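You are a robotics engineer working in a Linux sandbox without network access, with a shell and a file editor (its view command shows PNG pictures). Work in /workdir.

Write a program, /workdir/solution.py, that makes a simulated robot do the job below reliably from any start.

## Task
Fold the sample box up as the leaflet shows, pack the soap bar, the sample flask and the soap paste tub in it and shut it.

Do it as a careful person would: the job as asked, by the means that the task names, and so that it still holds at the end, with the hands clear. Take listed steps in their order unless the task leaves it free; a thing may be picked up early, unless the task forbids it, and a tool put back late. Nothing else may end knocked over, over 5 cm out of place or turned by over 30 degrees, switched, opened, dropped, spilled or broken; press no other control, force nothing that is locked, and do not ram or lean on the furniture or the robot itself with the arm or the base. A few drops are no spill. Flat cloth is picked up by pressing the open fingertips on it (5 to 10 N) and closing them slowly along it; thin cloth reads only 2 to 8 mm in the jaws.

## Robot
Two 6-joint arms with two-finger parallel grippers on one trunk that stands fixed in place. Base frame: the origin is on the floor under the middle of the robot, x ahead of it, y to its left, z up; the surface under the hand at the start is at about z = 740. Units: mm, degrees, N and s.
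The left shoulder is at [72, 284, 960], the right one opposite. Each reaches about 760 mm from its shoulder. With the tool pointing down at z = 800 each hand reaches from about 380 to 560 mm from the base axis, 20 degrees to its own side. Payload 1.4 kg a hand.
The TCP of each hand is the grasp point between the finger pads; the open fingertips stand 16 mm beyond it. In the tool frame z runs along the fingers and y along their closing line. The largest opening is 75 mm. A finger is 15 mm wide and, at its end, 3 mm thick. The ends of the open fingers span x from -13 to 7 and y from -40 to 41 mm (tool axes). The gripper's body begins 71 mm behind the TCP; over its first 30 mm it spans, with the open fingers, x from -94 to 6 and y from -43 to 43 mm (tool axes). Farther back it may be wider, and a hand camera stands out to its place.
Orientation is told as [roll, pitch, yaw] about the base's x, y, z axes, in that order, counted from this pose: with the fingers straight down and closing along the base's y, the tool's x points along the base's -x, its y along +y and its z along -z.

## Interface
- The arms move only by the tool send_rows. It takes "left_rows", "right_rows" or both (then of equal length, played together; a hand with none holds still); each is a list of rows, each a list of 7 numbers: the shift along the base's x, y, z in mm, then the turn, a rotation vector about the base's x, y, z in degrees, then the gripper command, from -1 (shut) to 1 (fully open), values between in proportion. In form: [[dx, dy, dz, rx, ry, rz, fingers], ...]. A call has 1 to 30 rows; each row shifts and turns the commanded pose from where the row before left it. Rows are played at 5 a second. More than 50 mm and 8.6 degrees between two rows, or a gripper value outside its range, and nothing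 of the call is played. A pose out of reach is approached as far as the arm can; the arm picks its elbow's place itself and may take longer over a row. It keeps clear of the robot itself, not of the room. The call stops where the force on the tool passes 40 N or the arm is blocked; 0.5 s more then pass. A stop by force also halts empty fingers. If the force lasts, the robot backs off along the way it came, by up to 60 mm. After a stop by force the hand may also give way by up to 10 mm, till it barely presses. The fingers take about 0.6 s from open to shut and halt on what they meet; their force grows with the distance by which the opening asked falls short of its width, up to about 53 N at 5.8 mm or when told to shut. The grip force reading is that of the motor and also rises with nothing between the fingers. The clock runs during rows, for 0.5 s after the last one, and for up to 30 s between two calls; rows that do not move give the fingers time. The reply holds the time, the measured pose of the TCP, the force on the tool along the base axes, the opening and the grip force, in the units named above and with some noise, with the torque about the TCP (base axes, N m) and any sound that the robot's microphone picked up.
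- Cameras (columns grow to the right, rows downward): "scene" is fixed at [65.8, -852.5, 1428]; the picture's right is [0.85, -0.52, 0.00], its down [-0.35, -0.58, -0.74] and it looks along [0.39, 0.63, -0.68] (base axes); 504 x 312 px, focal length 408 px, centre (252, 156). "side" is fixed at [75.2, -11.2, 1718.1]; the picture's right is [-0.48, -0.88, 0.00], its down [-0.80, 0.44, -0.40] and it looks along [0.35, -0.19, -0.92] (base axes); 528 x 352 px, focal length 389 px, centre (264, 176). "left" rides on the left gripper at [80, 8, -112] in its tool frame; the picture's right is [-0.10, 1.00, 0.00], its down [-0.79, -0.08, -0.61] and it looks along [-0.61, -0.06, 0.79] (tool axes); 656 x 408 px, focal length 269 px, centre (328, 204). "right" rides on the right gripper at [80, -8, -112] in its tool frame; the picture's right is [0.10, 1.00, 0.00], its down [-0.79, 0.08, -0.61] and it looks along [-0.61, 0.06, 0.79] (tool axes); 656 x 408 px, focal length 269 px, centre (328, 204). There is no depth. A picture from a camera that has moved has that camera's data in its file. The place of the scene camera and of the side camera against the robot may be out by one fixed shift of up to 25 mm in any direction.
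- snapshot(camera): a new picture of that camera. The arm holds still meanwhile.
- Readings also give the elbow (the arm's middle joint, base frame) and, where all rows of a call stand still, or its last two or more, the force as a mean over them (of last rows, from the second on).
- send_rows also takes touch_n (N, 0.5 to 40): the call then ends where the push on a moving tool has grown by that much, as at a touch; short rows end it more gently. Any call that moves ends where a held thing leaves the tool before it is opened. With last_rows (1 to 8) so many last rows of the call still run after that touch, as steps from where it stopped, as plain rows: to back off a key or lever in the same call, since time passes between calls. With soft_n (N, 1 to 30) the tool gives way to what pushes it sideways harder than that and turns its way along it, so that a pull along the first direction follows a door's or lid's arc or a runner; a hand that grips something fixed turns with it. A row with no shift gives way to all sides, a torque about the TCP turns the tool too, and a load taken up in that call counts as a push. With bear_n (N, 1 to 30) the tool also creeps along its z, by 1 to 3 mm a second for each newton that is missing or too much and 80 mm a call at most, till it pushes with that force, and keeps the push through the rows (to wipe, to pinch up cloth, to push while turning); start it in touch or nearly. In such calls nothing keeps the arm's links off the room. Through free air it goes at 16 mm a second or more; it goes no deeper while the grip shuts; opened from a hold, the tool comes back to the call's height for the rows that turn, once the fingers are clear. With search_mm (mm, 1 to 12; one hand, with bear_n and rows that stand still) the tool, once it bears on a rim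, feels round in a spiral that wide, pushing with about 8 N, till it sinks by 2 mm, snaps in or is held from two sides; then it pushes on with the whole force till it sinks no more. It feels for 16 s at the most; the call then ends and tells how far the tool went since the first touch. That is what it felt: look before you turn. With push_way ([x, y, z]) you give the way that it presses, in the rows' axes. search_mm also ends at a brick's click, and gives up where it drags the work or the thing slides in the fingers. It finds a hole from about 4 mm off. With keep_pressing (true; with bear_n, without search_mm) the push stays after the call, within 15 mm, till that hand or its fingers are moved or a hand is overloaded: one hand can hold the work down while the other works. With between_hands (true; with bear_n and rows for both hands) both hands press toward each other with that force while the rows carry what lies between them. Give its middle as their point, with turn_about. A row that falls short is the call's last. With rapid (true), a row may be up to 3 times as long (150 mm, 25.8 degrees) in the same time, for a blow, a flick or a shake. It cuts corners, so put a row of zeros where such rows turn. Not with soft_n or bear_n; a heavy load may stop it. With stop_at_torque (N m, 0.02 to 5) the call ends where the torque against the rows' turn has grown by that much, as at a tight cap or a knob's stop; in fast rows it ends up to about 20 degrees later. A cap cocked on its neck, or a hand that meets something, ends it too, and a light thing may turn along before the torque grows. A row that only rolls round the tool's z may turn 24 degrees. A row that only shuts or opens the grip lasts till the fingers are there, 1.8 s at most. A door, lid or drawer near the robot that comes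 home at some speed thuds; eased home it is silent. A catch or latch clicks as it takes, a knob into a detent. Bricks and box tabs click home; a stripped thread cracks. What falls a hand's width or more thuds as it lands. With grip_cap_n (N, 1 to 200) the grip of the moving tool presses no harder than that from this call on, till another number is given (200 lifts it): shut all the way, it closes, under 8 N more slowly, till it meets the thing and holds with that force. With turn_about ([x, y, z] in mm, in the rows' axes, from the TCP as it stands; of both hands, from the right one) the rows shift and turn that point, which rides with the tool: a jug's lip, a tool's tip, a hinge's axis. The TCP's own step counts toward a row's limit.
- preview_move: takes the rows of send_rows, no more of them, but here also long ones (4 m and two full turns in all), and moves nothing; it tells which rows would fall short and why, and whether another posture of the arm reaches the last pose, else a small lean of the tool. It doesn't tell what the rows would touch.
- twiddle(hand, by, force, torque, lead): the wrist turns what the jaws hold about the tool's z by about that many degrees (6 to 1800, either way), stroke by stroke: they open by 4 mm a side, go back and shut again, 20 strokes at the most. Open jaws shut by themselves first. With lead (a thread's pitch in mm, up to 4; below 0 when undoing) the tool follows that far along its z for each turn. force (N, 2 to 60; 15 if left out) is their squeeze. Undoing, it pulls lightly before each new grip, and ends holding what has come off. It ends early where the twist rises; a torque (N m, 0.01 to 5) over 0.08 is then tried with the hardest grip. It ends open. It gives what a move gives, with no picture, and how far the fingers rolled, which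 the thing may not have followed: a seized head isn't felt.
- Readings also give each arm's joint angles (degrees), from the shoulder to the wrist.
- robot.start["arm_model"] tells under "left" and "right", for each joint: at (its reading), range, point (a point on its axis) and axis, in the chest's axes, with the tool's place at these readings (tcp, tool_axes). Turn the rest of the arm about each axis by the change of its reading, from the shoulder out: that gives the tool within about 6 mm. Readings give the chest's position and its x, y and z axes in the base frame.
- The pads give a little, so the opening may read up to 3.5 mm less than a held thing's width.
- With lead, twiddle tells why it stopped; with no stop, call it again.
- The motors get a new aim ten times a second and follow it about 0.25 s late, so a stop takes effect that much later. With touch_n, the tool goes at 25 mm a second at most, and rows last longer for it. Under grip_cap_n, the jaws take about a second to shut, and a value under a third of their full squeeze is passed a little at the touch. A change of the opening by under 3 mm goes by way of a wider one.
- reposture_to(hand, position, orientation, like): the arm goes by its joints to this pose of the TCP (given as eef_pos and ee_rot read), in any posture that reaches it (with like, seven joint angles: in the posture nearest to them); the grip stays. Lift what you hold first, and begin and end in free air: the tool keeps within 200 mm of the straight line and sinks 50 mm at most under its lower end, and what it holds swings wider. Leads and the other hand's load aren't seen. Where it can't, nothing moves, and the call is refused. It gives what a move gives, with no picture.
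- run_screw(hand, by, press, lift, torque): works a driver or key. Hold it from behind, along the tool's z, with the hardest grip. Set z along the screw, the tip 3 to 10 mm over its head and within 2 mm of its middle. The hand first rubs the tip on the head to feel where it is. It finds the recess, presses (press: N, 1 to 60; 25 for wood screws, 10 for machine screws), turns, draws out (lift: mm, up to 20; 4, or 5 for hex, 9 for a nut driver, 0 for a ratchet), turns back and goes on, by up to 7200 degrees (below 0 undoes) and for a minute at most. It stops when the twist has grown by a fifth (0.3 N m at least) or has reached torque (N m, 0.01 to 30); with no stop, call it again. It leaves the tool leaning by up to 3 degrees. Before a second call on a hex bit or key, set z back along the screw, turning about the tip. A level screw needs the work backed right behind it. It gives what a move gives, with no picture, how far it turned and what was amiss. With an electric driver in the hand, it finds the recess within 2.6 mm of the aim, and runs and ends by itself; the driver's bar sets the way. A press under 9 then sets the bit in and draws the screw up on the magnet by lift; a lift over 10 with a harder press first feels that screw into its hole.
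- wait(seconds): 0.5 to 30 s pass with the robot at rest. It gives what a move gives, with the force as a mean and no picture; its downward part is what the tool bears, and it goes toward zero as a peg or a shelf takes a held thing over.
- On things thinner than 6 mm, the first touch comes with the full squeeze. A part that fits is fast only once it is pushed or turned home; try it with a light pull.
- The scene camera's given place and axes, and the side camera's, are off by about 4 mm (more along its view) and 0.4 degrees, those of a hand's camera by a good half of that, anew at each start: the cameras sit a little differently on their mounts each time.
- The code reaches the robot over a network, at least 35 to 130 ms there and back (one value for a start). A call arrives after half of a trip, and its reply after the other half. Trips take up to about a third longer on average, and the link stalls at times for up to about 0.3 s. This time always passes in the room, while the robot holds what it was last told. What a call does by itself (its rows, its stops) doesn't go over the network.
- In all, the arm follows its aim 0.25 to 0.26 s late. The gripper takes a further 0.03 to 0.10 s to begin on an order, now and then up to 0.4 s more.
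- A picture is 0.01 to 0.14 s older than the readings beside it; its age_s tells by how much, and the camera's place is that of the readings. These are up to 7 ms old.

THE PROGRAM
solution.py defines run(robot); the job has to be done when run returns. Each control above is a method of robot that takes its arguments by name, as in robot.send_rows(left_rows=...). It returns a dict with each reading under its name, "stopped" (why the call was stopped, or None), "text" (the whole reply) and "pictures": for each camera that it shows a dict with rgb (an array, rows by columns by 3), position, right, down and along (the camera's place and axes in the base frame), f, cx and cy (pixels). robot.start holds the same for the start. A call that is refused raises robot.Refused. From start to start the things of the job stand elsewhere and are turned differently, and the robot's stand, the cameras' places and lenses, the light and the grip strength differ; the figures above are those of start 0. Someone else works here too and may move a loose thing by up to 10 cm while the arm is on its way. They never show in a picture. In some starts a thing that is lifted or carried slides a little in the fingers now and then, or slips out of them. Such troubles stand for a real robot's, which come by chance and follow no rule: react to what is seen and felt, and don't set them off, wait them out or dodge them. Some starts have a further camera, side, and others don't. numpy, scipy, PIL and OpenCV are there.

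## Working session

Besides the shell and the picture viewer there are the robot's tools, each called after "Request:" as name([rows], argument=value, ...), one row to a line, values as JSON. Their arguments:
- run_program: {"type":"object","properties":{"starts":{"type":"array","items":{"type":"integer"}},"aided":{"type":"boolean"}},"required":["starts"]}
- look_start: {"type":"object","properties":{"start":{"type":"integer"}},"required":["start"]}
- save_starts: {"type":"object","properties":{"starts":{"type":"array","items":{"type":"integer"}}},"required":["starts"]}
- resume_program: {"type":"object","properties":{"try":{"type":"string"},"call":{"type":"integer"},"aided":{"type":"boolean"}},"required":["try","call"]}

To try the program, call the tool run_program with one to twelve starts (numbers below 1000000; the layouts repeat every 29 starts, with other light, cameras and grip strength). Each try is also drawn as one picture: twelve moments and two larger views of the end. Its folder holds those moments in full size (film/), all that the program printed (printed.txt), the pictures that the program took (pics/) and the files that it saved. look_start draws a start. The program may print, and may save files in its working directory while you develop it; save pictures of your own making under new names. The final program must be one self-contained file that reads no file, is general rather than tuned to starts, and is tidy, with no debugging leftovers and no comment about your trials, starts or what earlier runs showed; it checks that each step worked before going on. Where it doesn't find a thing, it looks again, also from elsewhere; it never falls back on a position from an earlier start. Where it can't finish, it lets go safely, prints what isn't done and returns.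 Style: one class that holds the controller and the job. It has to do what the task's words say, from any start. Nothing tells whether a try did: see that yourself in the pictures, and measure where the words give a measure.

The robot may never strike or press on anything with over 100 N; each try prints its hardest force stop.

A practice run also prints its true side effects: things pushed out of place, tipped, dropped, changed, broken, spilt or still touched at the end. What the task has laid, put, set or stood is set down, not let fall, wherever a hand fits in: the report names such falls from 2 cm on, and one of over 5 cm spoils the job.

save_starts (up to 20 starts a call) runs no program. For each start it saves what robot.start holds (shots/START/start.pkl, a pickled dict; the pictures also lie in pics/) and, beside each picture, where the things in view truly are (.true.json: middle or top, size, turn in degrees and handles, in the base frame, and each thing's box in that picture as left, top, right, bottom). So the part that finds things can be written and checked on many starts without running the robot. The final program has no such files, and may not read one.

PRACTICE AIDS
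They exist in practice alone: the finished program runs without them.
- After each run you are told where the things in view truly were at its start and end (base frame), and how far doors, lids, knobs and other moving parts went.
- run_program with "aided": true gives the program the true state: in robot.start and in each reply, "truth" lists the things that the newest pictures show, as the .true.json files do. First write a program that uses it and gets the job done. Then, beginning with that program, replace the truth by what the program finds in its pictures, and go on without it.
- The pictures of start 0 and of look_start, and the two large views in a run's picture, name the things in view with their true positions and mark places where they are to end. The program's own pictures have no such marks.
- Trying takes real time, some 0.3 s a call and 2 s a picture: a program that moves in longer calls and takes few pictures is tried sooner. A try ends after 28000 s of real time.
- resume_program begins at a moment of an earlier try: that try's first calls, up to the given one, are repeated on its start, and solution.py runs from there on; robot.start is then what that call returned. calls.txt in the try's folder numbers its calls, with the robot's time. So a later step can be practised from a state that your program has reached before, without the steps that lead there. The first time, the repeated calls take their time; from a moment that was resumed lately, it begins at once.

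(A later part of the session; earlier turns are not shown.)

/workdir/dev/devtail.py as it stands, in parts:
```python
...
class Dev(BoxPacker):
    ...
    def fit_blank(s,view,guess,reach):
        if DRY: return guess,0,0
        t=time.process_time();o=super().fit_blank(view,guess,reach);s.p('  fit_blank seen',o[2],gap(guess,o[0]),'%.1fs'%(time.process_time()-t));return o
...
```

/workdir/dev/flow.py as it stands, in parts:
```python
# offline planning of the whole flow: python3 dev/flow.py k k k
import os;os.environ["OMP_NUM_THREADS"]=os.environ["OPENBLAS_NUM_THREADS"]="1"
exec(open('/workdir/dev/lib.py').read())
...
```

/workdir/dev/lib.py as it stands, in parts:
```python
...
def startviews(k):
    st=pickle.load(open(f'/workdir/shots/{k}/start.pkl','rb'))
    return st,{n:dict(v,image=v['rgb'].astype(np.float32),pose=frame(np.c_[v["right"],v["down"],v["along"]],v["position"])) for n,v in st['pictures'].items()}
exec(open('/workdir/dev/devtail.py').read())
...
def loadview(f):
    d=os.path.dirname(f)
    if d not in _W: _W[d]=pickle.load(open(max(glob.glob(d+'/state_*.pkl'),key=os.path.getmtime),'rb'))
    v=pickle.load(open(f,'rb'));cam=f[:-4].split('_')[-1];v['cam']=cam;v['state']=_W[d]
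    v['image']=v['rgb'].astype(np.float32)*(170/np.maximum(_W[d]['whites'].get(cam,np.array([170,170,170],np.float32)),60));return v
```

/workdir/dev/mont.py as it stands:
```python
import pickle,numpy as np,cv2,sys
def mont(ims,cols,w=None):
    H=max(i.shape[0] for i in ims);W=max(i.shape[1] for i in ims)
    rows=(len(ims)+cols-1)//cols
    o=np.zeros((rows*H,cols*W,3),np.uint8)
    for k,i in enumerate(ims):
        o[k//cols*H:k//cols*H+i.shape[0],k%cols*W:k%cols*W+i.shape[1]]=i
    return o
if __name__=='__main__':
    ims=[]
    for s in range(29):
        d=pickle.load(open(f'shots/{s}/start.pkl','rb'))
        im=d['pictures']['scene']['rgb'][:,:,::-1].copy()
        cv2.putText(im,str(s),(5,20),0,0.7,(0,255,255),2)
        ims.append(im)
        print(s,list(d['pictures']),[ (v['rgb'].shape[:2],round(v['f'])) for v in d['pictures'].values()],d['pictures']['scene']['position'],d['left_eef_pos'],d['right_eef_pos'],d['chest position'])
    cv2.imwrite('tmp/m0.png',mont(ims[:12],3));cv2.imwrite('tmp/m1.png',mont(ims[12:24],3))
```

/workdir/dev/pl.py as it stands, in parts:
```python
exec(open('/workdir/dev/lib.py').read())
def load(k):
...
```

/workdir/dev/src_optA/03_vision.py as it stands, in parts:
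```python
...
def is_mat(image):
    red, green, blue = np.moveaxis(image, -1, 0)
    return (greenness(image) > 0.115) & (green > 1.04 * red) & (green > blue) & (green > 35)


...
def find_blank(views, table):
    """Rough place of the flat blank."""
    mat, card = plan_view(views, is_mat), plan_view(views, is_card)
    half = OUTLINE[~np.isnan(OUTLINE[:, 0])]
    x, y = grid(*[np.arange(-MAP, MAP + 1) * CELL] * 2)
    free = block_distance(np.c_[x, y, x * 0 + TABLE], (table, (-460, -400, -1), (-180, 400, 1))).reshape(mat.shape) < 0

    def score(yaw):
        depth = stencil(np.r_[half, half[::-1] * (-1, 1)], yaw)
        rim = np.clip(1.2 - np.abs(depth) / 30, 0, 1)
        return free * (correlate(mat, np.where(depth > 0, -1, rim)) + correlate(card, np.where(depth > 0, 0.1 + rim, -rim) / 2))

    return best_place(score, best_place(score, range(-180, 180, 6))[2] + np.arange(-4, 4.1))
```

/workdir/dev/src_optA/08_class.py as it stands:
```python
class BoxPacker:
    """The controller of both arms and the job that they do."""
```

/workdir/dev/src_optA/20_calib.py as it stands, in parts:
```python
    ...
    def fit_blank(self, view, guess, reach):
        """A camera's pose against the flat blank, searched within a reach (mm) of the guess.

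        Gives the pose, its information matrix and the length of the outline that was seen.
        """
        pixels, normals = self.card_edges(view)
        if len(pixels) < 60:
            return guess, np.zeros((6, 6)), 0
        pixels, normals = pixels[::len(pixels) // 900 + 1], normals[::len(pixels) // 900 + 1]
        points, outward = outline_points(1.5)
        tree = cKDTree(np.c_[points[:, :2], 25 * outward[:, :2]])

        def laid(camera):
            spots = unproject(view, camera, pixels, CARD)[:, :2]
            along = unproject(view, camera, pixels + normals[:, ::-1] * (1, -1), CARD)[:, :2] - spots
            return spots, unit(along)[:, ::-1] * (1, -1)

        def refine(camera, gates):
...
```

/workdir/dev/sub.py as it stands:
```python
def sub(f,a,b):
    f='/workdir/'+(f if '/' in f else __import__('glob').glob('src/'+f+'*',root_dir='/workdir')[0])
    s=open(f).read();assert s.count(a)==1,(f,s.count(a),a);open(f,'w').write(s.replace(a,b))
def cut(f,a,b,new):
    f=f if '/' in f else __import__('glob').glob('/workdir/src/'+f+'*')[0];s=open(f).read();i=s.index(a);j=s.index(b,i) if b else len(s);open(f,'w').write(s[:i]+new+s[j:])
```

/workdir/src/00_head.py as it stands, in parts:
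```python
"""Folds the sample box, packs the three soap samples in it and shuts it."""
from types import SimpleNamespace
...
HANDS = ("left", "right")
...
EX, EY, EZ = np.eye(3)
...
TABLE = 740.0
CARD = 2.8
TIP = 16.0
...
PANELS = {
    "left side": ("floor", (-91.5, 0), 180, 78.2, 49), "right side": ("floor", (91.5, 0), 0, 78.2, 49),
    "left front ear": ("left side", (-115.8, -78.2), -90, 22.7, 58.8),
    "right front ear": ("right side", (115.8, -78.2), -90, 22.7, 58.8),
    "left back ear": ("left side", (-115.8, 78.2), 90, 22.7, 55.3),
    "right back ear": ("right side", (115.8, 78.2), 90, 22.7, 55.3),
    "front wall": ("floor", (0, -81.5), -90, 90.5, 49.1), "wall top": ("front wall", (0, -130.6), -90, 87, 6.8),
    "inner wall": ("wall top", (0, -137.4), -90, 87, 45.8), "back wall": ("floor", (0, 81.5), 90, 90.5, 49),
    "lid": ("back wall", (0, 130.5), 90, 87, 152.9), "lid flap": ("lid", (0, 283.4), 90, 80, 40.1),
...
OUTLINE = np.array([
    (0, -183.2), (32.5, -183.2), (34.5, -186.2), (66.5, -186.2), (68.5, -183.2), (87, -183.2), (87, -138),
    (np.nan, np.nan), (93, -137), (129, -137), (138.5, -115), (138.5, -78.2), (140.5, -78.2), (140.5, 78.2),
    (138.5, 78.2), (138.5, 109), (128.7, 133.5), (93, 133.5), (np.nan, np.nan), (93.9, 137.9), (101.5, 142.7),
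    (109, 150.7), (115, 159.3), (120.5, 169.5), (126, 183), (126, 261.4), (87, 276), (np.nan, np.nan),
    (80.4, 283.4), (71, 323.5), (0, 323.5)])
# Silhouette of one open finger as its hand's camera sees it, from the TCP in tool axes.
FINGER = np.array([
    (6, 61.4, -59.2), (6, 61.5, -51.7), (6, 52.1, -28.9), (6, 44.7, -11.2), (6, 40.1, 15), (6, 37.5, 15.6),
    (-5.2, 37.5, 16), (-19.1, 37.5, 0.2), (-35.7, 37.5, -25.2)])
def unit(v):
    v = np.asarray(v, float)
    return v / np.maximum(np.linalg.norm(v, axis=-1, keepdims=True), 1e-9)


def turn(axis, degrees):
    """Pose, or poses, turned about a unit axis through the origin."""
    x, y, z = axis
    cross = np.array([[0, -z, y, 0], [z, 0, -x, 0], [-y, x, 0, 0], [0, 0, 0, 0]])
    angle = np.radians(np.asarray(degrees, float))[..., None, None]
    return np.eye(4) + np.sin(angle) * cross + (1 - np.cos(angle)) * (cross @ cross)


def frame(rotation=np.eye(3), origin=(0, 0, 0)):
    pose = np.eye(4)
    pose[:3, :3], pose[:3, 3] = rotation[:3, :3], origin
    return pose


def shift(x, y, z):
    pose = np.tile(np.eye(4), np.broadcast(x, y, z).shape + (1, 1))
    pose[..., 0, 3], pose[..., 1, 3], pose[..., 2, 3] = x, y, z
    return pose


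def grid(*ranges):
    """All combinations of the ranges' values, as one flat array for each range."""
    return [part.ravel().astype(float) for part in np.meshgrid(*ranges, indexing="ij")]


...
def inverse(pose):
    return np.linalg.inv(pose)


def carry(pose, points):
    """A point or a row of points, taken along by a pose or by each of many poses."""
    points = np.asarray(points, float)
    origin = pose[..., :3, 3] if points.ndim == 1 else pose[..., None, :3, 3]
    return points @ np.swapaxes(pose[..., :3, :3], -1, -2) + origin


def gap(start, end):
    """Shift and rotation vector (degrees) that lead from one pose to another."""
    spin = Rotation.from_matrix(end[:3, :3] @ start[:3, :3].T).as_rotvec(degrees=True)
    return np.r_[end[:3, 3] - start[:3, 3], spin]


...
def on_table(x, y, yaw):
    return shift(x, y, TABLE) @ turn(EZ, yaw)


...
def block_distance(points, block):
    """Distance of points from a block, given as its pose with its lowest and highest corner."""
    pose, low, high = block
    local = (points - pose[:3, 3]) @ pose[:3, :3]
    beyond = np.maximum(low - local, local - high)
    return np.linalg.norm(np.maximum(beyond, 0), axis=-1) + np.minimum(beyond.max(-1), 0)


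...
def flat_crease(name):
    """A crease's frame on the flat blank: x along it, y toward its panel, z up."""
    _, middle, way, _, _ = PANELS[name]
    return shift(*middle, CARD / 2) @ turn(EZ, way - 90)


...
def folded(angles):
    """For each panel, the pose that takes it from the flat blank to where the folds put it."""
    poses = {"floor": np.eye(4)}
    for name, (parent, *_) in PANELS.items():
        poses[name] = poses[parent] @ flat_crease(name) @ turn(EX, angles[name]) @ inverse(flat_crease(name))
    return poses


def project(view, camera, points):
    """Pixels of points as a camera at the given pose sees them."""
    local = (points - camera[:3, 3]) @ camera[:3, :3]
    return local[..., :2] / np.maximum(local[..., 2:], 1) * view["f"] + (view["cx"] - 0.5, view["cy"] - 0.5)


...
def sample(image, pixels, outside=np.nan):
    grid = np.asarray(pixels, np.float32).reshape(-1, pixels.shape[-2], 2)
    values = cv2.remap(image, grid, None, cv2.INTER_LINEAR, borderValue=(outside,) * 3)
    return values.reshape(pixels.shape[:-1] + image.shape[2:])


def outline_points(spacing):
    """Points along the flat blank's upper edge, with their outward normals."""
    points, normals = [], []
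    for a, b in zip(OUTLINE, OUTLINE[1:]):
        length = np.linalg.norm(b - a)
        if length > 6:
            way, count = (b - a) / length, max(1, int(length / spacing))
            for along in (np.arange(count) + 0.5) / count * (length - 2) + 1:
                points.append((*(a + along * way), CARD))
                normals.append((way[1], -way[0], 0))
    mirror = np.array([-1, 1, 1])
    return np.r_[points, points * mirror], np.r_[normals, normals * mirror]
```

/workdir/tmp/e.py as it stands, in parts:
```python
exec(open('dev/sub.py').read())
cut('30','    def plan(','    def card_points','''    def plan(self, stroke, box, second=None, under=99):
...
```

View /workdir/tmp/a.png

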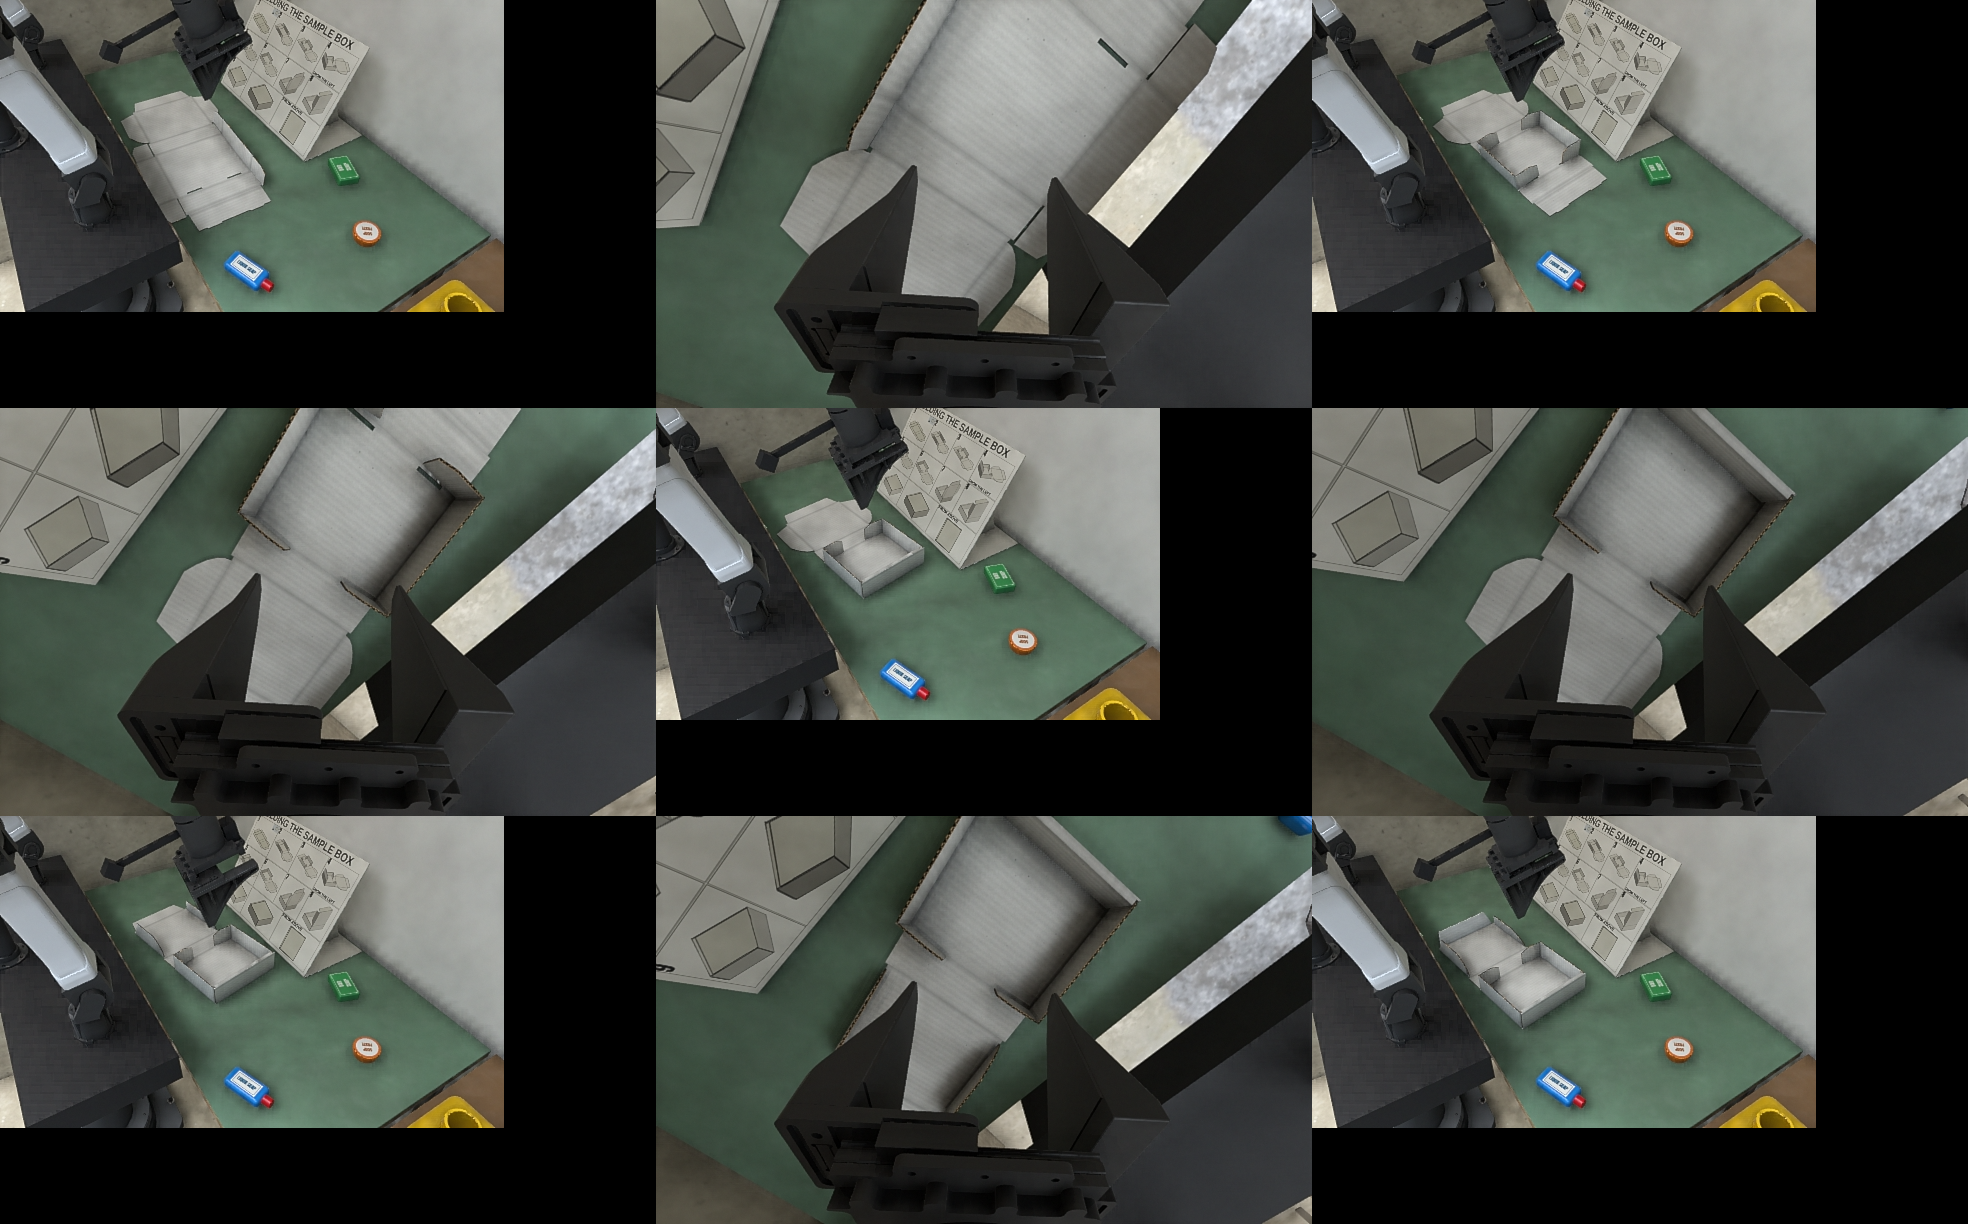

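```bash
cd /workdir; cp -r src dev/src_ctx7; python3 - <<'E'
exec(open('dev/sub.py').read())
cut('00','def outline_points(spacing):',None,'''def edge_points(corners, spacing):
    """Points along the lines that join some corners on the blank's upper face, each with its outward normal."""
    points = []
    for a, b in zip(corners, corners[1:]):
        length = np.linalg.norm(b - a)
        if length > 6:
            way, count = (b - a) / length, max(1, int(length / spacing))
            for along in (np.arange(count) + 0.5) / count * (length - 2) + 1:
                points.append([(*(a + along * way), CARD), (way[1], -way[0], 0)])
    return np.array(points)


def outline_points(spacing):
    half = edge_points(OUTLINE, spacing)
    return np.r_[half, half * (-1, 1, 1)]


''')
sub('00','''# Silhouette of one open finger''','''BLANK = np.array([corner for corner in np.r_[OUTLINE, OUTLINE[::-1] * (-1, 1)] if np.isfinite(corner[0])], np.float32)
# Silhouette of one open finger''')
sub('03','''    half = OUTLINE[~np.isnan(OUTLINE[:, 0])]
''','')
sub('03','np.r_[half, half[::-1] * (-1, 1)]','BLANK')
sub('20','outline_points(1.5)','outline_points(1.5).swapaxes(0, 1)')
E
cat > src/04_box.py <<'E'
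def card_rims():
    """Points round every panel of the flat blank, with their normals, their panels and whether the card is cut there."""
    points = [outline_points(STEP)]
    for pose, low, high in FACES:
        ring = edge_points(carry(pose, [low, -low, high, high * (-1, 1, 1), low])[:, :2], STEP)
        points.append(ring[[cv2.pointPolygonTest(BLANK, tuple(point[:2]), True) > 2 for point, _ in ring]])
    points, outward = np.concatenate(points).swapaxes(0, 1)
    points = points - CARD / 2 * EZ
    panel = np.argmin([block_distance(points - outward, face) for face in FACES], 0)
    cut = np.min([block_distance(points, (pose, low, -low)) for pose, low, _ in FACES[1:]], 0) > 0.5
    return np.rec.fromarrays([points, outward, panel, cut], [("point", float, 3), ("outward", float, 3), ("panel", int), ("cut", bool)])


STEP = 2.5
FACES = [(pose, np.array([-half, 0, 0]), np.array([half, width, 0])) for pose, half, width in
         [(shift(0, -81.5, CARD / 2), 91.5, 163)] + [(flat_crease(name), *PANELS[name][3:]) for name in PANELS]]
RIMS = card_rims()


def panel_poses(states):
    """Poses of the floor and all panels for states of the box: its x, y and yaw, then the angles of its creases."""
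    values = np.moveaxis(states, -1, 0)
    return np.stack([on_table(*values[:3]) @ pose for pose in folded(dict(zip(PANELS, values[3:]))).values()], -3)


def carry_each(poses, points, weight=1):
    """Each point, or with no weight each direction, taken along by its own pose."""
    return np.einsum("...ij,...j->...i", poses[..., :3, :3], points) + weight * poses[..., :3, 3]


def find_edges(view):
    """Notes in a view where card borders on the mat or has a brown cut edge, as rows of pixel, normal and kind."""
    image = cv2.GaussianBlur(view["image"], (0, 0), 1.2)
    green = image[..., 1] - image[..., 0]
    dark = cv2.morphologyEx(np.uint8((image.max(2) < 58) & (np.abs(green) < 5)), cv2.MORPH_OPEN, np.ones((7, 7)))
    view["mat"] = np.float32(is_mat(image) & (green > 7) & (green < 0.4 * image[..., 1]))
    view["hidden"] = np.float32(cv2.dilate(dark | (np.ptp(image, axis=2) > 75), np.ones((9, 9))))
    slope = np.dstack([cv2.Sobel(green, -1, 1, 0), cv2.Sobel(green, -1, 0, 1)]) / 8
    steep = np.linalg.norm(slope, axis=2)
    rows, columns = (part[:32000] for part in np.nonzero((steep > 1.2) & (view["hidden"] == 0) | (steep == steep.max())))
    pixels, normals = np.c_[columns, rows].astype(float), unit(cv2.GaussianBlur(slope, (0, 0), 1.2)[rows, columns])
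    before, here, after = sample(steep, pixels + np.array([-1, 0, 1])[:, None, None] * normals)
    inner, outer = sample(green, pixels + np.array([-2, 3])[:, None, None] * normals)
    on_mat = sample(view["mat"], pixels + 3.5 * normals) > 0.5
    keep = (here >= before) & (here > after) & np.where(on_mat, inner < 0.5 * outer, (inner < -7) & (outer > 0.5 * inner))
    peak = 0.5 * (before - after)[keep] / (before - 2 * here + after)[keep]
    view["edges"] = np.c_[pixels[keep] + peak[:, None] * normals[keep], 8 * normals[keep], 2 * on_mat[keep]]


def expected_edges(view, states, rims):
    """The edges that a view should show of some rims, for each state of the box.

    Every rim has an outer line, seen against the mat or where it is cut, and if it is cut an inner line too.
    """
    poses = inverse(view["pose"]) @ panel_poses(states)
    own = poses[..., rims.panel, :, :]
    points, outward, face = carry_each(own, rims.point), carry_each(own, rims.outward, 0), own[..., :3, 2]
    across = unit(np.cross(np.cross(face, outward), points) * (points * face).sum(-1, keepdims=True))
    beside, covered, backed = points + 3 * across, False, False
    for i, (flat, _, (half, width, _)) in enumerate(FACES):
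        local = inverse(poses[..., i, :, :] @ flat)
        eye, rays = local[..., None, :3, 3], carry(local * (1, 1, 1, 0), beside)
        part = -eye[..., 2] / (rays[..., 2] + 1e-9)
        hit = (np.abs(eye + rays * part[..., None] - width / 2 * EY) < (half + 1, width / 2 + 1, 1)).all(-1) & (rims.panel != i)
        covered, backed = covered | hit & (part < 1), backed | hit
    brown = rims.cut & ((outward * unit(points)).sum(-1) < -0.3) & ~covered
    lift = CARD / 2 * np.sign((across * face).sum(-1, keepdims=True))
    lines = [np.concatenate([project(view, np.eye(4), points + side * lift * face), 8 * side * unit(across[..., :2]),
                             (1 + side) * ~backed[..., None]], -1) for side in (1, -1)]
    return SimpleNamespace(lines=np.concatenate(lines, -2), shown=np.concatenate([brown | ~backed, brown], -1),
                           flat=np.concatenate([rims.point + lift * EZ, rims.point - lift * EZ], -2),
                           inside=project(view, np.eye(4), points - 5 * outward))


E
cat > dev/vdata.py <<'E'
import os;os.environ["OMP_NUM_THREADS"]=os.environ["OPENBLAS_NUM_THREADS"]="1"
exec(open('/workdir/dev/lib.py').read())
cv2.setNumThreads(1)
_S={}
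def scene_pose(d):
    if d not in _S:
        fs=sorted(glob.glob(d+'/v*_scene.pkl'));v=loadview(fs[1]);st=v['state'];box=on_table(*st['places'][0])
        c=BoxPacker.__new__(BoxPacker);given=frame(np.c_[v["right"], v["down"], v["along"]], v["position"])
        cam,_,seen=c.fit_blank(v,inverse(box)@given,36)
        _S[d]=frame(given,carry(box,70*EY)-given[:3,:3]@carry(inverse(cam),70*EY))
        if VERB: print(d,'scene',seen,_S[d][:3,3]-given[:3,3],gap(given,box@cam),st['off'][:3,3])
    return _S[d]
VERB=0
def tv(f):
    v=loadview(f);T=v['T'];b=T['sample box']
    box=v['state']['off']@on_table(*b['centre'][:2],b['yaw'])
    v['true']=np.r_[box[:2,3],np.degrees(np.arctan2(box[1,0],box[0,0])),[T[n]['now'] if n in T else 0 for n in PANELS]]
    if v['true'][11]>85 and v['true'][10]>75: v['true'][9]=90
    v['fresh']=np.array([1,1,1]+[any(t['name']=='sample box '+n for t in v['seen']) for n in PANELS],bool)
    if v['cam']=='scene' and 'scene_pose' not in v['state']: v['pose']=scene_pose(os.path.dirname(f))
    v['name']=f.split('runs/')[1][:-4]
    find_edges(v);return v
def draw(v,state=None,z=2):
    im=cv2.resize(np.clip(v['image'],0,255).astype(np.uint8)[:,:,::-1],None,fx=z,fy=z)
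    h=cv2.resize(v['hidden'],None,fx=z,fy=z)>0.5;im[h]=im[h]//2+np.uint8([40,0,0])
    for x,y,nx,ny,k in v['edges']: cv2.circle(im,(int(x*z+z/2),int(y*z+z/2)),z//2,(0,255,255) if k else (0,0,255),-1)
    if state is not None:
        e=expected_edges(v,state,RIMS)
        for x,y,nx,ny,k in e.lines[e.shown]:
            if abs(x)+abs(y)<5000: cv2.circle(im,(int(x*z+z/2),int(y*z+z/2)),z//2,(255,80,0) if k else (255,0,255),-1)
    cv2.putText(im,v['name'],(5,15),0,0.5,(0,255,255),1)
    return im
E
python3 - <<'E'
exec(open('dev/vdata.py').read())
VERB=1
print(len(RIMS))
for d in sorted(glob.glob('runs/084*')): scene_pose(d)
ims=[]
for n in ('0/v203_scene','0/v205_right','13/v168_*','0/v393_right'):
    g=glob.glob(f'runs/084_start{n}.pkl') or sorted(glob.glob('runs/084_start13/v*'))[25:]
    v=tv(g[0]);ims.append(draw(v,v['true']))
cv2.imwrite('tmp/a.png',cv2.resize(mont(ims,2),None,fx=.75,fy=.75,interpolation=cv2.INTER_AREA))
E
```

```text
2251
runs/084_start0 scene 822 [-3.3 10.5 -2.5] [-16.3  10.2  -8.2   0.4  -0.2  -0.8] [8.5 5.5 0. ]
runs/084_start1 scene 732 [ 6.4 11.5 -6.5] [10.9 13.7 -9.3  0.4 -0.2  0.5] [-1.   2.5  0. ]
runs/084_start11 scene 1032 [ 4.4 20.5  4.3] [ 6.5 15.5 -2.6  0.3  0.3 -0.1] [4.8 2.9 0. ]
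runs/084_start13 scene 804 [-11.3  10.4  -5.1] [-7.5 18.  -3.8 -0.2  0.   0.5] [-1.7  3.2  0. ]
runs/084_start17 scene 990 [-14.8  -6.6  -6.8] [-10.5 -12.2 -13.4   0.4   0.    0.3] [-2.  -2.6  0. ]
runs/084_start2 scene 486 [ 11.  -17.1  -6.5] [ 9.  -9.7 -1.6 -0.1 -0.3  0.5] [ 1.3 -1.3  0. ]
runs/084_start23 scene 396 [ -4.1 -24.5  -2.6] [ -7.4 -33.6  -2.8   0.3  -0.1  -0.3] [-3.3  1.4  0. ]
runs/084_start3 scene 702 [-11.9   8.5  -3.7] [-11.6   7.   -2.9  -0.1   0.3   0.6] [-4.3  9.4  0. ]
```

View /workdir/tmp/a.png

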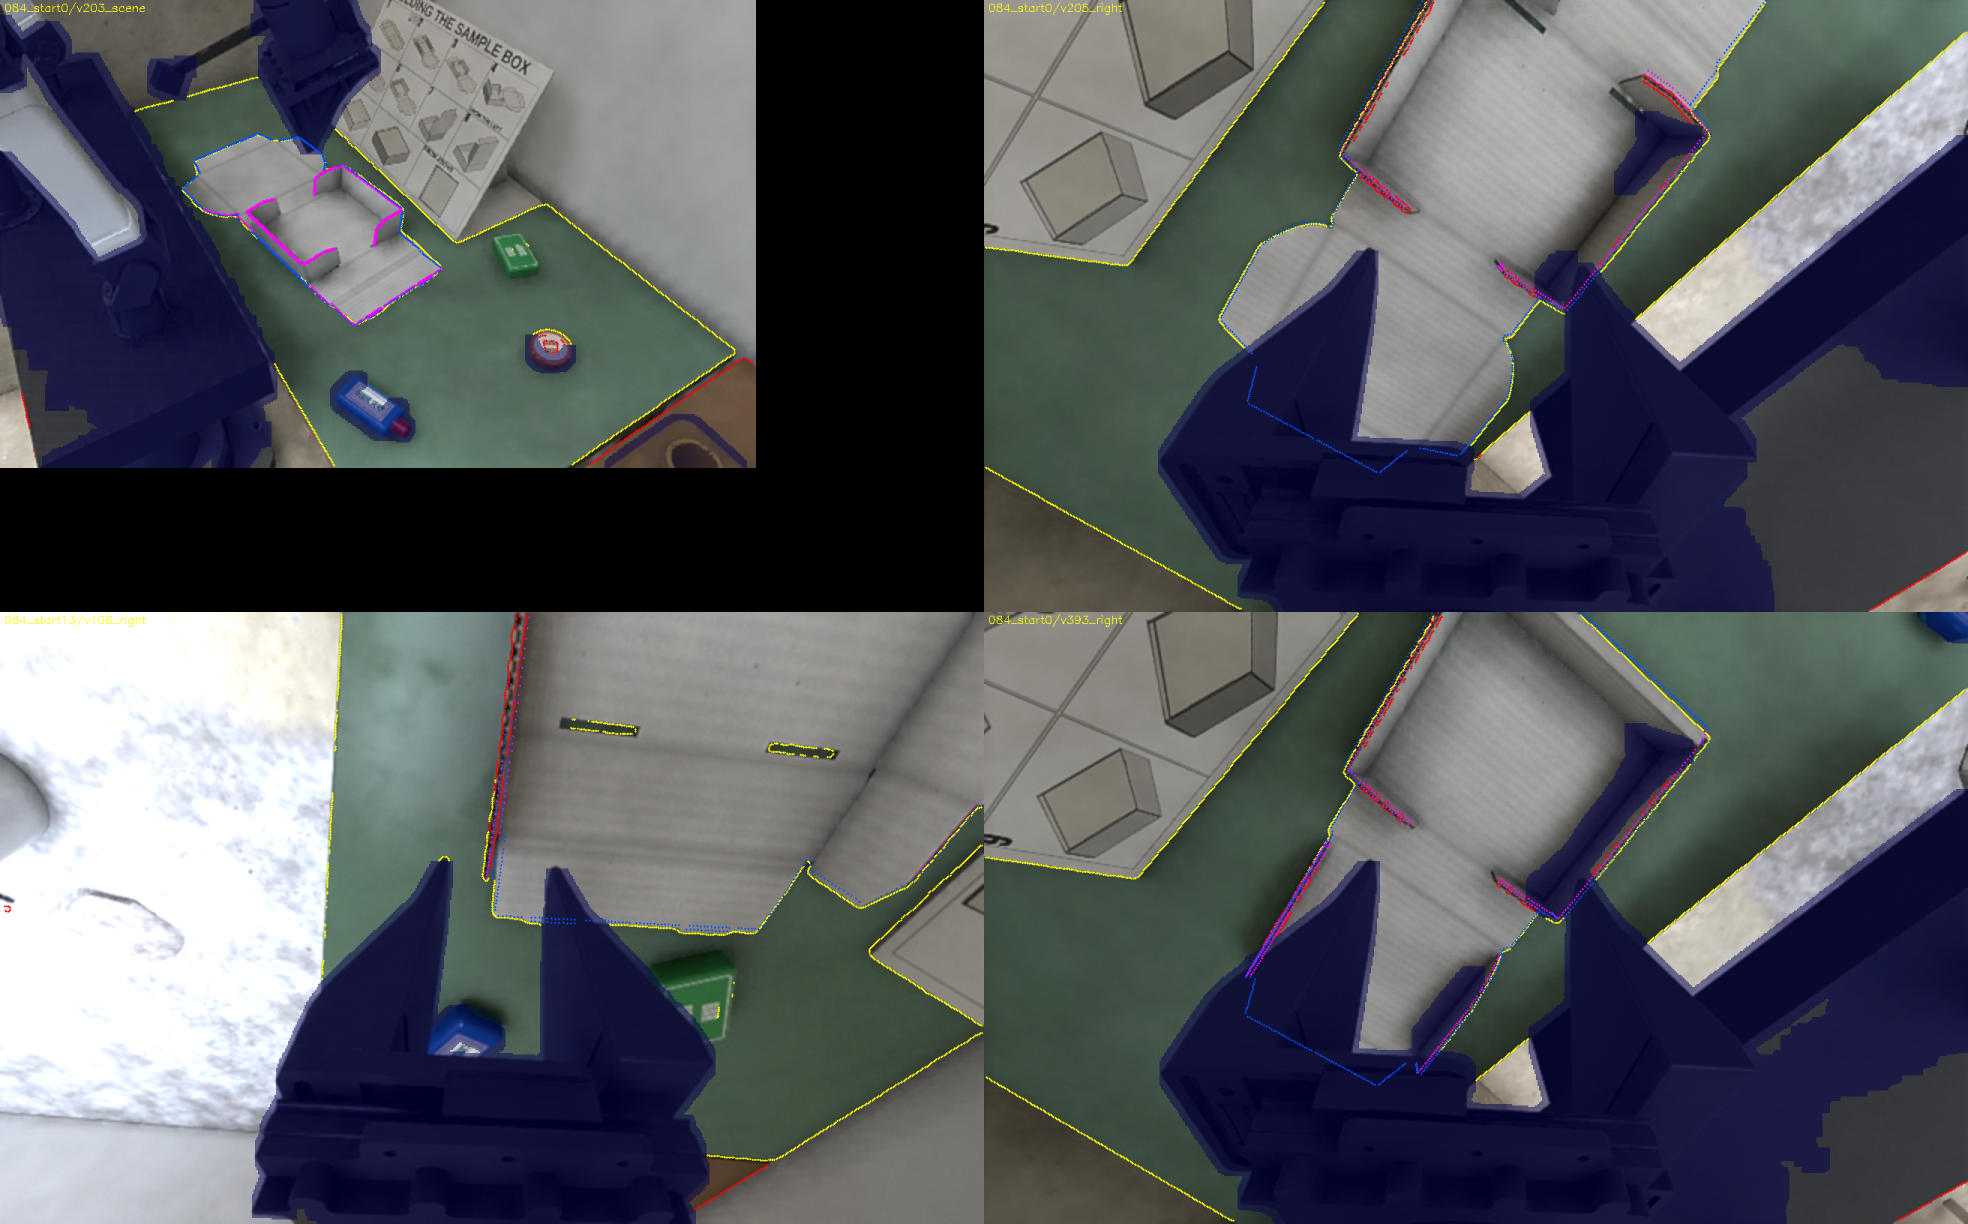

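```bash
cd /workdir; python3 - <<'E'
exec(open('dev/sub.py').read())
sub('04','''def find_edges(view):''','''def finger_mask(view, mount, width):
    """Where a hand's camera sees its own fingers."""
    mask = np.zeros(view["rgb"].shape[:2], np.uint8)
    for side in (1, -1):
        corners = (np.r_[FINGER, [(-60, 37.5, -70), (6, 37.5, -70)]] + (0, width / 2 - 37.5, -TIP)) * (1, side, 1)
        cv2.fillConvexPoly(mask, cv2.convexHull(np.int32(project(view, mount, corners))), 1)
    return mask


def find_edges(view, fingers):''')
sub('04','''(image.max(2) < 58) & (np.abs(green) < 5)), cv2.MORPH_OPEN, np.ones((7, 7)))''','''(image.max(2) < 42) & (np.abs(green) < 4)), cv2.MORPH_OPEN, np.ones((9, 9)))''')
sub('04','''is_mat(image) & (green > 7) & (green < 0.4 * image[..., 1]))''','''(green > 4 + 0.06 * image[..., 1]) & (green < 0.4 * image[..., 1]) & (image[..., 2] < 1.08 * image[..., 1]))''')
sub('04','dark | (np','fingers | dark | (np')
sub('dev/vdata.py','find_edges(v);',"find_edges(v,finger_mask(v,v['arms'][v['cam']].mount,v['reading'][v['cam']+'_width']) if v['cam'] in HANDS else 0);")
E
python3 - <<'E'
exec(open('dev/vdata.py').read())
ims=[]
rng=np.random.default_rng(1)
for d in sorted(glob.glob('runs/084*'))+['runs/083_start4']:
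    fs=[f for f in sorted(glob.glob(d+'/v*'))[22:] if 'scene' not in f]
    v=tv(rng.choice(fs));ims.append(cv2.resize(draw(v),None,fx=.5,fy=.5,interpolation=cv2.INTER_AREA))
cv2.imwrite('tmp/a.png',mont(ims,3))
E
```

```text
(no output)
```

View /workdir/tmp/a.png

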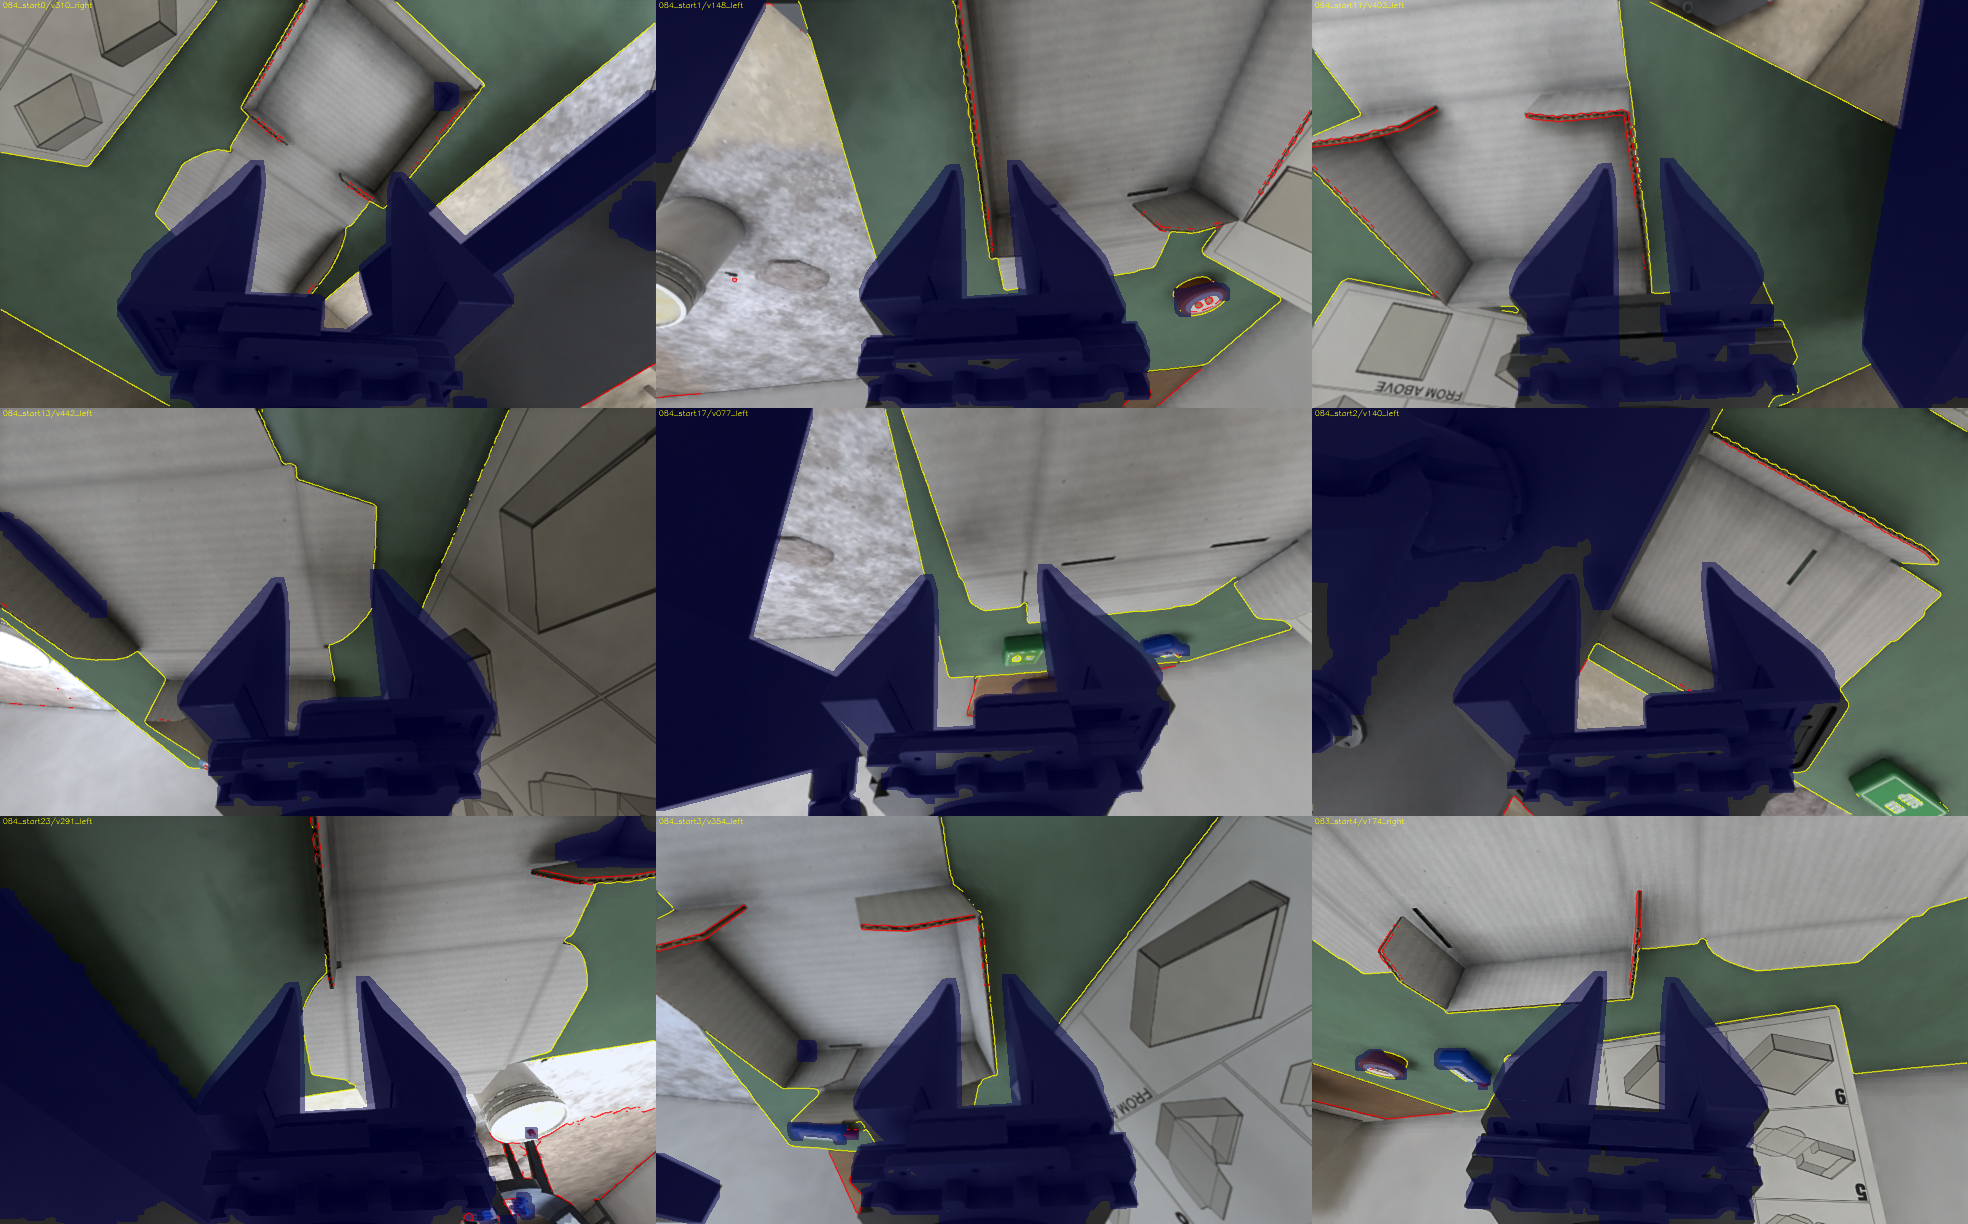

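```bash
cd /workdir; cat >> src/04_box.py <<'E'
def agreement(views, states, gate):
    """For each state of the box, the length of the edges that it explains, less that of its rims where the mat shows."""
    scores, rims = np.zeros(len(states)), RIMS[::int(gate / 2)]
    for first in range(0, len(states), 40):
        for view in views:
            model = expected_edges(view, view["pose"], states[first:first + 40], rims)
            scores[first:first + 40] -= 0.3 * gate * sample(view["mat"], model.inside, 0).sum(-1)
            for i, (lines, shown) in enumerate(zip(model.lines, model.shown), first):
                distances = cKDTree(lines[shown]).query(view["edges"][::2], distance_upper_bound=gate)[0]
                scores[i] += 2 * np.maximum(1 - (distances / gate) ** 2, 0).sum()
    return scores


def refine_box(views, start, spread):
    """The state near a start that fits the views best, each camera being a little off; and the share of its rims that is confirmed."""
    prior = np.r_[start, np.zeros(6 * len(views))]
    weights = 1 / np.r_[spread, np.tile((1.5, 1.5, 2.5, 0.6, 0.6, 0.4), len(views))] ** 2
    x = prior.copy()
    for gate in (12, 12, 9, 7, 5, 4, 4):
        trials = x + 0.01 * np.eye(len(x) + 1, len(x), -1)
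        poses, misses, found, wanted = panel_poses(trials[:, :len(start)]), [], 0, 0
        for view, errors in zip(views, np.split(trials[:, len(start):].T, len(views))):
            pivot = shift(*carry(view["pose"], 150 * EZ))
            cameras = (pivot @ shift(*errors[:3]) @ turn(EX, errors[3]) @ turn(EY, errors[4]) @ turn(EZ, errors[5])
                       @ inverse(pivot) @ view["pose"])
            model = expected_edges(view, cameras[0], x[:len(start)], RIMS)
            shown = np.nonzero(model.shown)[0]
            distances, nearest = cKDTree(model.lines[shown]).query(view["edges"], distance_upper_bound=gate)
            edges, nearest = view["edges"][distances < gate], shown[nearest[distances < gate]]
            points = carry_each((inverse(cameras)[:, None] @ poses)[:, RIMS.panel[nearest % len(RIMS)]], model.flat[nearest])
            alike = (edges[:, 2:4] * model.lines[nearest, 2:4]).sum(1) > 54
            misses.append(((project(view, np.eye(4), points) - edges[:, :2]) * model.lines[nearest, 2:4] / 8).sum(-1)[:, alike])
            outline = model.lines[model.shown & (model.lines[:, 4] > 0) & (sample(view["hidden"], model.lines[:, :2], 1) == 0)]
            found += np.isfinite(cKDTree(edges).query(outline, distance_upper_bound=4)[0]).sum()
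            wanted += len(outline) + sample(view["mat"], model.inside, 0).sum()
        misses = np.concatenate(misses, 1)
        slopes, step = (misses[1:] - misses[0]) / 0.01, np.zeros(len(x))
        for _ in range(4):
            trust = slopes / 6 / (1 + (3.5 * (misses[0] + step @ slopes) / gate) ** 2)
            step = np.linalg.solve(trust @ slopes.T + np.diag(weights), weights * (prior - x) - trust @ misses[0])
        x = x + step
    return x[:len(start)], (found + 5) / (wanted + 10)


def best_of(views, state, changes, gate):
    """The state, or else that change of it which the views bear out clearly better."""
    states = state + np.r_[[0 * state], changes]
    lowest = np.min([carry(poses @ flat, width * EY)[:, 2] for poses, (flat, _, (_, width, _)) in zip(panel_poses(states).swapaxes(0, 1), FACES)], 0)
    states = states[lowest > min(lowest[0], TABLE) - 3]
    return states[np.argmax(agreement(views, states, gate) + 12 * (np.arange(len(states)) == 0))]


def seek_place(views, state, reach, sweep, step):
    offsets = np.arange(-reach, reach + 1, step)
    changes = np.transpose(grid(offsets, offsets, np.arange(-sweep, sweep + 1, step / 2.5))) @ np.eye(3, len(state))
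    return best_of(views, state, changes, 8)


def seek_angles(views, state, names):
    """Tries the creases at all their angles, one by one, and in pairs where one carries the other."""
    axes = dict(zip(PANELS, np.eye(len(state))[3:]))
    for name in names:
        if name == "front wall":
            wall, hook = grid(range(0, 91, 10), range(0, 181, 12))
            angles = {name: wall, "wall top": hook ** 2 / 360, "inner wall": hook - hook ** 2 / 360}
        elif name == "back wall":
            wall, slope = grid(range(0, 91, 11), range(0, 181, 4))
            keep = np.abs(slope - wall - 40) < 55
            angles = {name: wall[keep], "lid": (slope - wall)[keep]}
        else:
            angles = {name: np.arange(0, 126, 5)}
        state = best_of(views, state, sum(np.outer(values - state @ axes[key], axes[key]) for key, values in angles.items()), 6)
    return state


E
python3 - <<'E'
exec(open('dev/sub.py').read())
sub('04','def expected_edges(view, states, rims):','def expected_edges(view, camera, states, rims):')
sub('04','inverse(view["pose"]) @ panel_poses(states)','inverse(camera) @ panel_poses(states)')
sub('dev/vdata.py','expected_edges(v,state','expected_edges(v,v["pose"],state')
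E
cat > dev/v1.py <<'E'
# refine from truth: observe pairs and approach views
exec(open('/workdir/dev/vdata.py').read())
from multiprocessing import Pool
def groups(d):
    fs=sorted(glob.glob(d+'/v*.pkl'));sc=[i for i,f in enumerate(fs) if 'scene' in f][2:]
    obs=[fs[i:i+2] for i in sc if i+1<len(fs)];app=[[f] for i,f in enumerate(fs) if i>sc[0] and i not in sc and i-1 not in sc]
    return obs,app
def f(g):
    vs=[tv(x) for x in g];t=vs[-1]['true'];t0=time.time()
    x,q=refine_box(vs,t,np.r_[6,6,2,np.full(14,4 if len(g)>1 else 1.5)])
    return vs[-1]['name'],len(g),x-t,q,time.time()-t0
if __name__=='__main__':
    G=[g for d in sorted(glob.glob('/workdir/runs/084*')) for p in groups(d) for g in p]
    R=Pool(2).map(f,G)
    for n in (2,1):
        r=[x for x in R if x[1]==n];E=np.array([x[2] for x in r])
        print(n,len(r),'time',np.mean([x[4] for x in r]),'q',np.percentile([100*x[3] for x in r],(0,5,25,50,90)));print(' mean',E.mean(0));print(' std',E.std(0));print(' max',np.abs(E).max(0))
        for x in sorted(r,key=lambda x:x[3])[:4]+sorted(r,key=lambda x:-np.abs(x[2]).max())[:6]: print('  ',x[0],'%.2f'%x[3],x[2].round().astype(int))
E
python3 dev/v1.py
```

```text
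2 148 time 0.11709151235786644 q [42.3 55.3 71.5 84.5 94.5]
 mean [-0.  -0.2 -0.1  0.6  0.2  0.   0.1 -0.1 -0.2  1.5 -1.4 -1.1  1.7 -1.6 -0.5  0.2  0.5]
 std [1.5 1.4 0.4 1.3 1.3 0.7 0.7 1.2 1.  1.4 1.3 1.4 1.6 1.9 1.4 1.  1.2]
 max [4.3 4.  1.2 4.7 2.8 3.5 2.  6.6 4.6 5.8 6.3 6.7 8.8 8.4 4.4 3.9 4.2]
   084_start23/v213_left 0.42 [-2  0  0  0  0  0  0 -1 -1  1 -1 -1  0  0  0  0  0]
   084_start23/v233_left 0.47 [-2  0  0  0  0  0  0 -1 -1  1 -2 -2  3 -3  0  0 -1]
   084_start3/v153_left 0.54 [-1  2  0  1 -1  0  0 -1  0  3  1  1  1 -1 -4  0  1]
   084_start2/v408_left 0.54 [-1  0  0  1  0  2  0  0  0  2 -1 -1  3  1  0  0  0]
   084_start3/v308_left 0.67 [-3  2  0  1  0  2  0 -2 -4  1  1  1  9 -8 -4  1  2]
   084_start17/v259_left 0.91 [ 1 -2  1  0  1  0  0 -1  0  2 -4 -3  6 -7  2  0  3]
   084_start13/v280_left 0.89 [ 1 -1  0  1  0  1  1  0  0  6 -6 -7  4 -5  0  0  0]
   084_start13/v078_left 0.84 [ 3  0 -1  0  0 -1  0  7 -1  2 -2 -2  2 -2 -2  0  0]
   084_start13/v064_left 0.83 [ 2  0 -1 -1  1 -1  0  6  0  1 -2 -2  1 -1 -1  0  0]
   084_start11/v227_left 0.93 [ 0 -1  0  1  1  0  1 -1 -1  2 -4 -3  4 -6  1 -2  4]
1 140 time 0.06203864301953997 q [31.3 46.3 69.8 80.2 93.4]
 mean [-0.1  0.2  0.   0.8  0.9  0.1  0.   0.1  0.   0.  -0.4 -0.3  0.1 -0.1  0.   0.   0.2]
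 std [1.7 1.7 0.5 1.  1.  0.4 0.4 0.4 0.5 0.6 0.7 0.6 0.5 0.3 0.3 0.3 0.5]
 max [5.7 5.1 1.4 4.9 4.7 2.  1.6 1.8 2.4 1.9 2.7 3.2 3.2 1.6 1.7 1.6 2.2]
   084_start2/v411_left 0.31 [ 0 -1  1  0  0  0  0  0  0  0  0  0  0  0  0  0  0]
   084_start11/v343_left 0.32 [ 1  1  0  1  0  0  0 -1  0  0  0  0  1  0  0  0  0]
   084_start2/v367_left 0.39 [0 0 0 0 0 0 1 0 0 0 0 0 0 0 0 0 0]
   084_start2/v389_left 0.40 [0 0 0 0 0 0 1 0 0 0 0 0 0 0 0 0 0]
   084_start0/v168_right 0.89 [-6 -2 -1  2  3  0  0  0  0  0  0  0  0  0  0  0  1]
   084_start0/v511_right 0.61 [-5  0  0  0  0  0  0  0  0  0  0  0  0  0  0  1  2]
   084_start3/v178_left 0.70 [-1  5  0  0  2  0  0 -1  0  0  0  0  1 -1  0  0  1]
   084_start3/v137_left 0.56 [ 0 -1  0  5  2  2  0  0  0 -1 -2 -1  0  0  0  0  0]
   084_start2/v239_left 0.79 [ 0  3  0  0  5  0  1  0  0  0 -3 -2  0  0  0  0  0]
   084_start11/v416_right 0.50 [-5  0  0  0  0  0  0  0  0  0  0  0  0  0  0  0  0]
```

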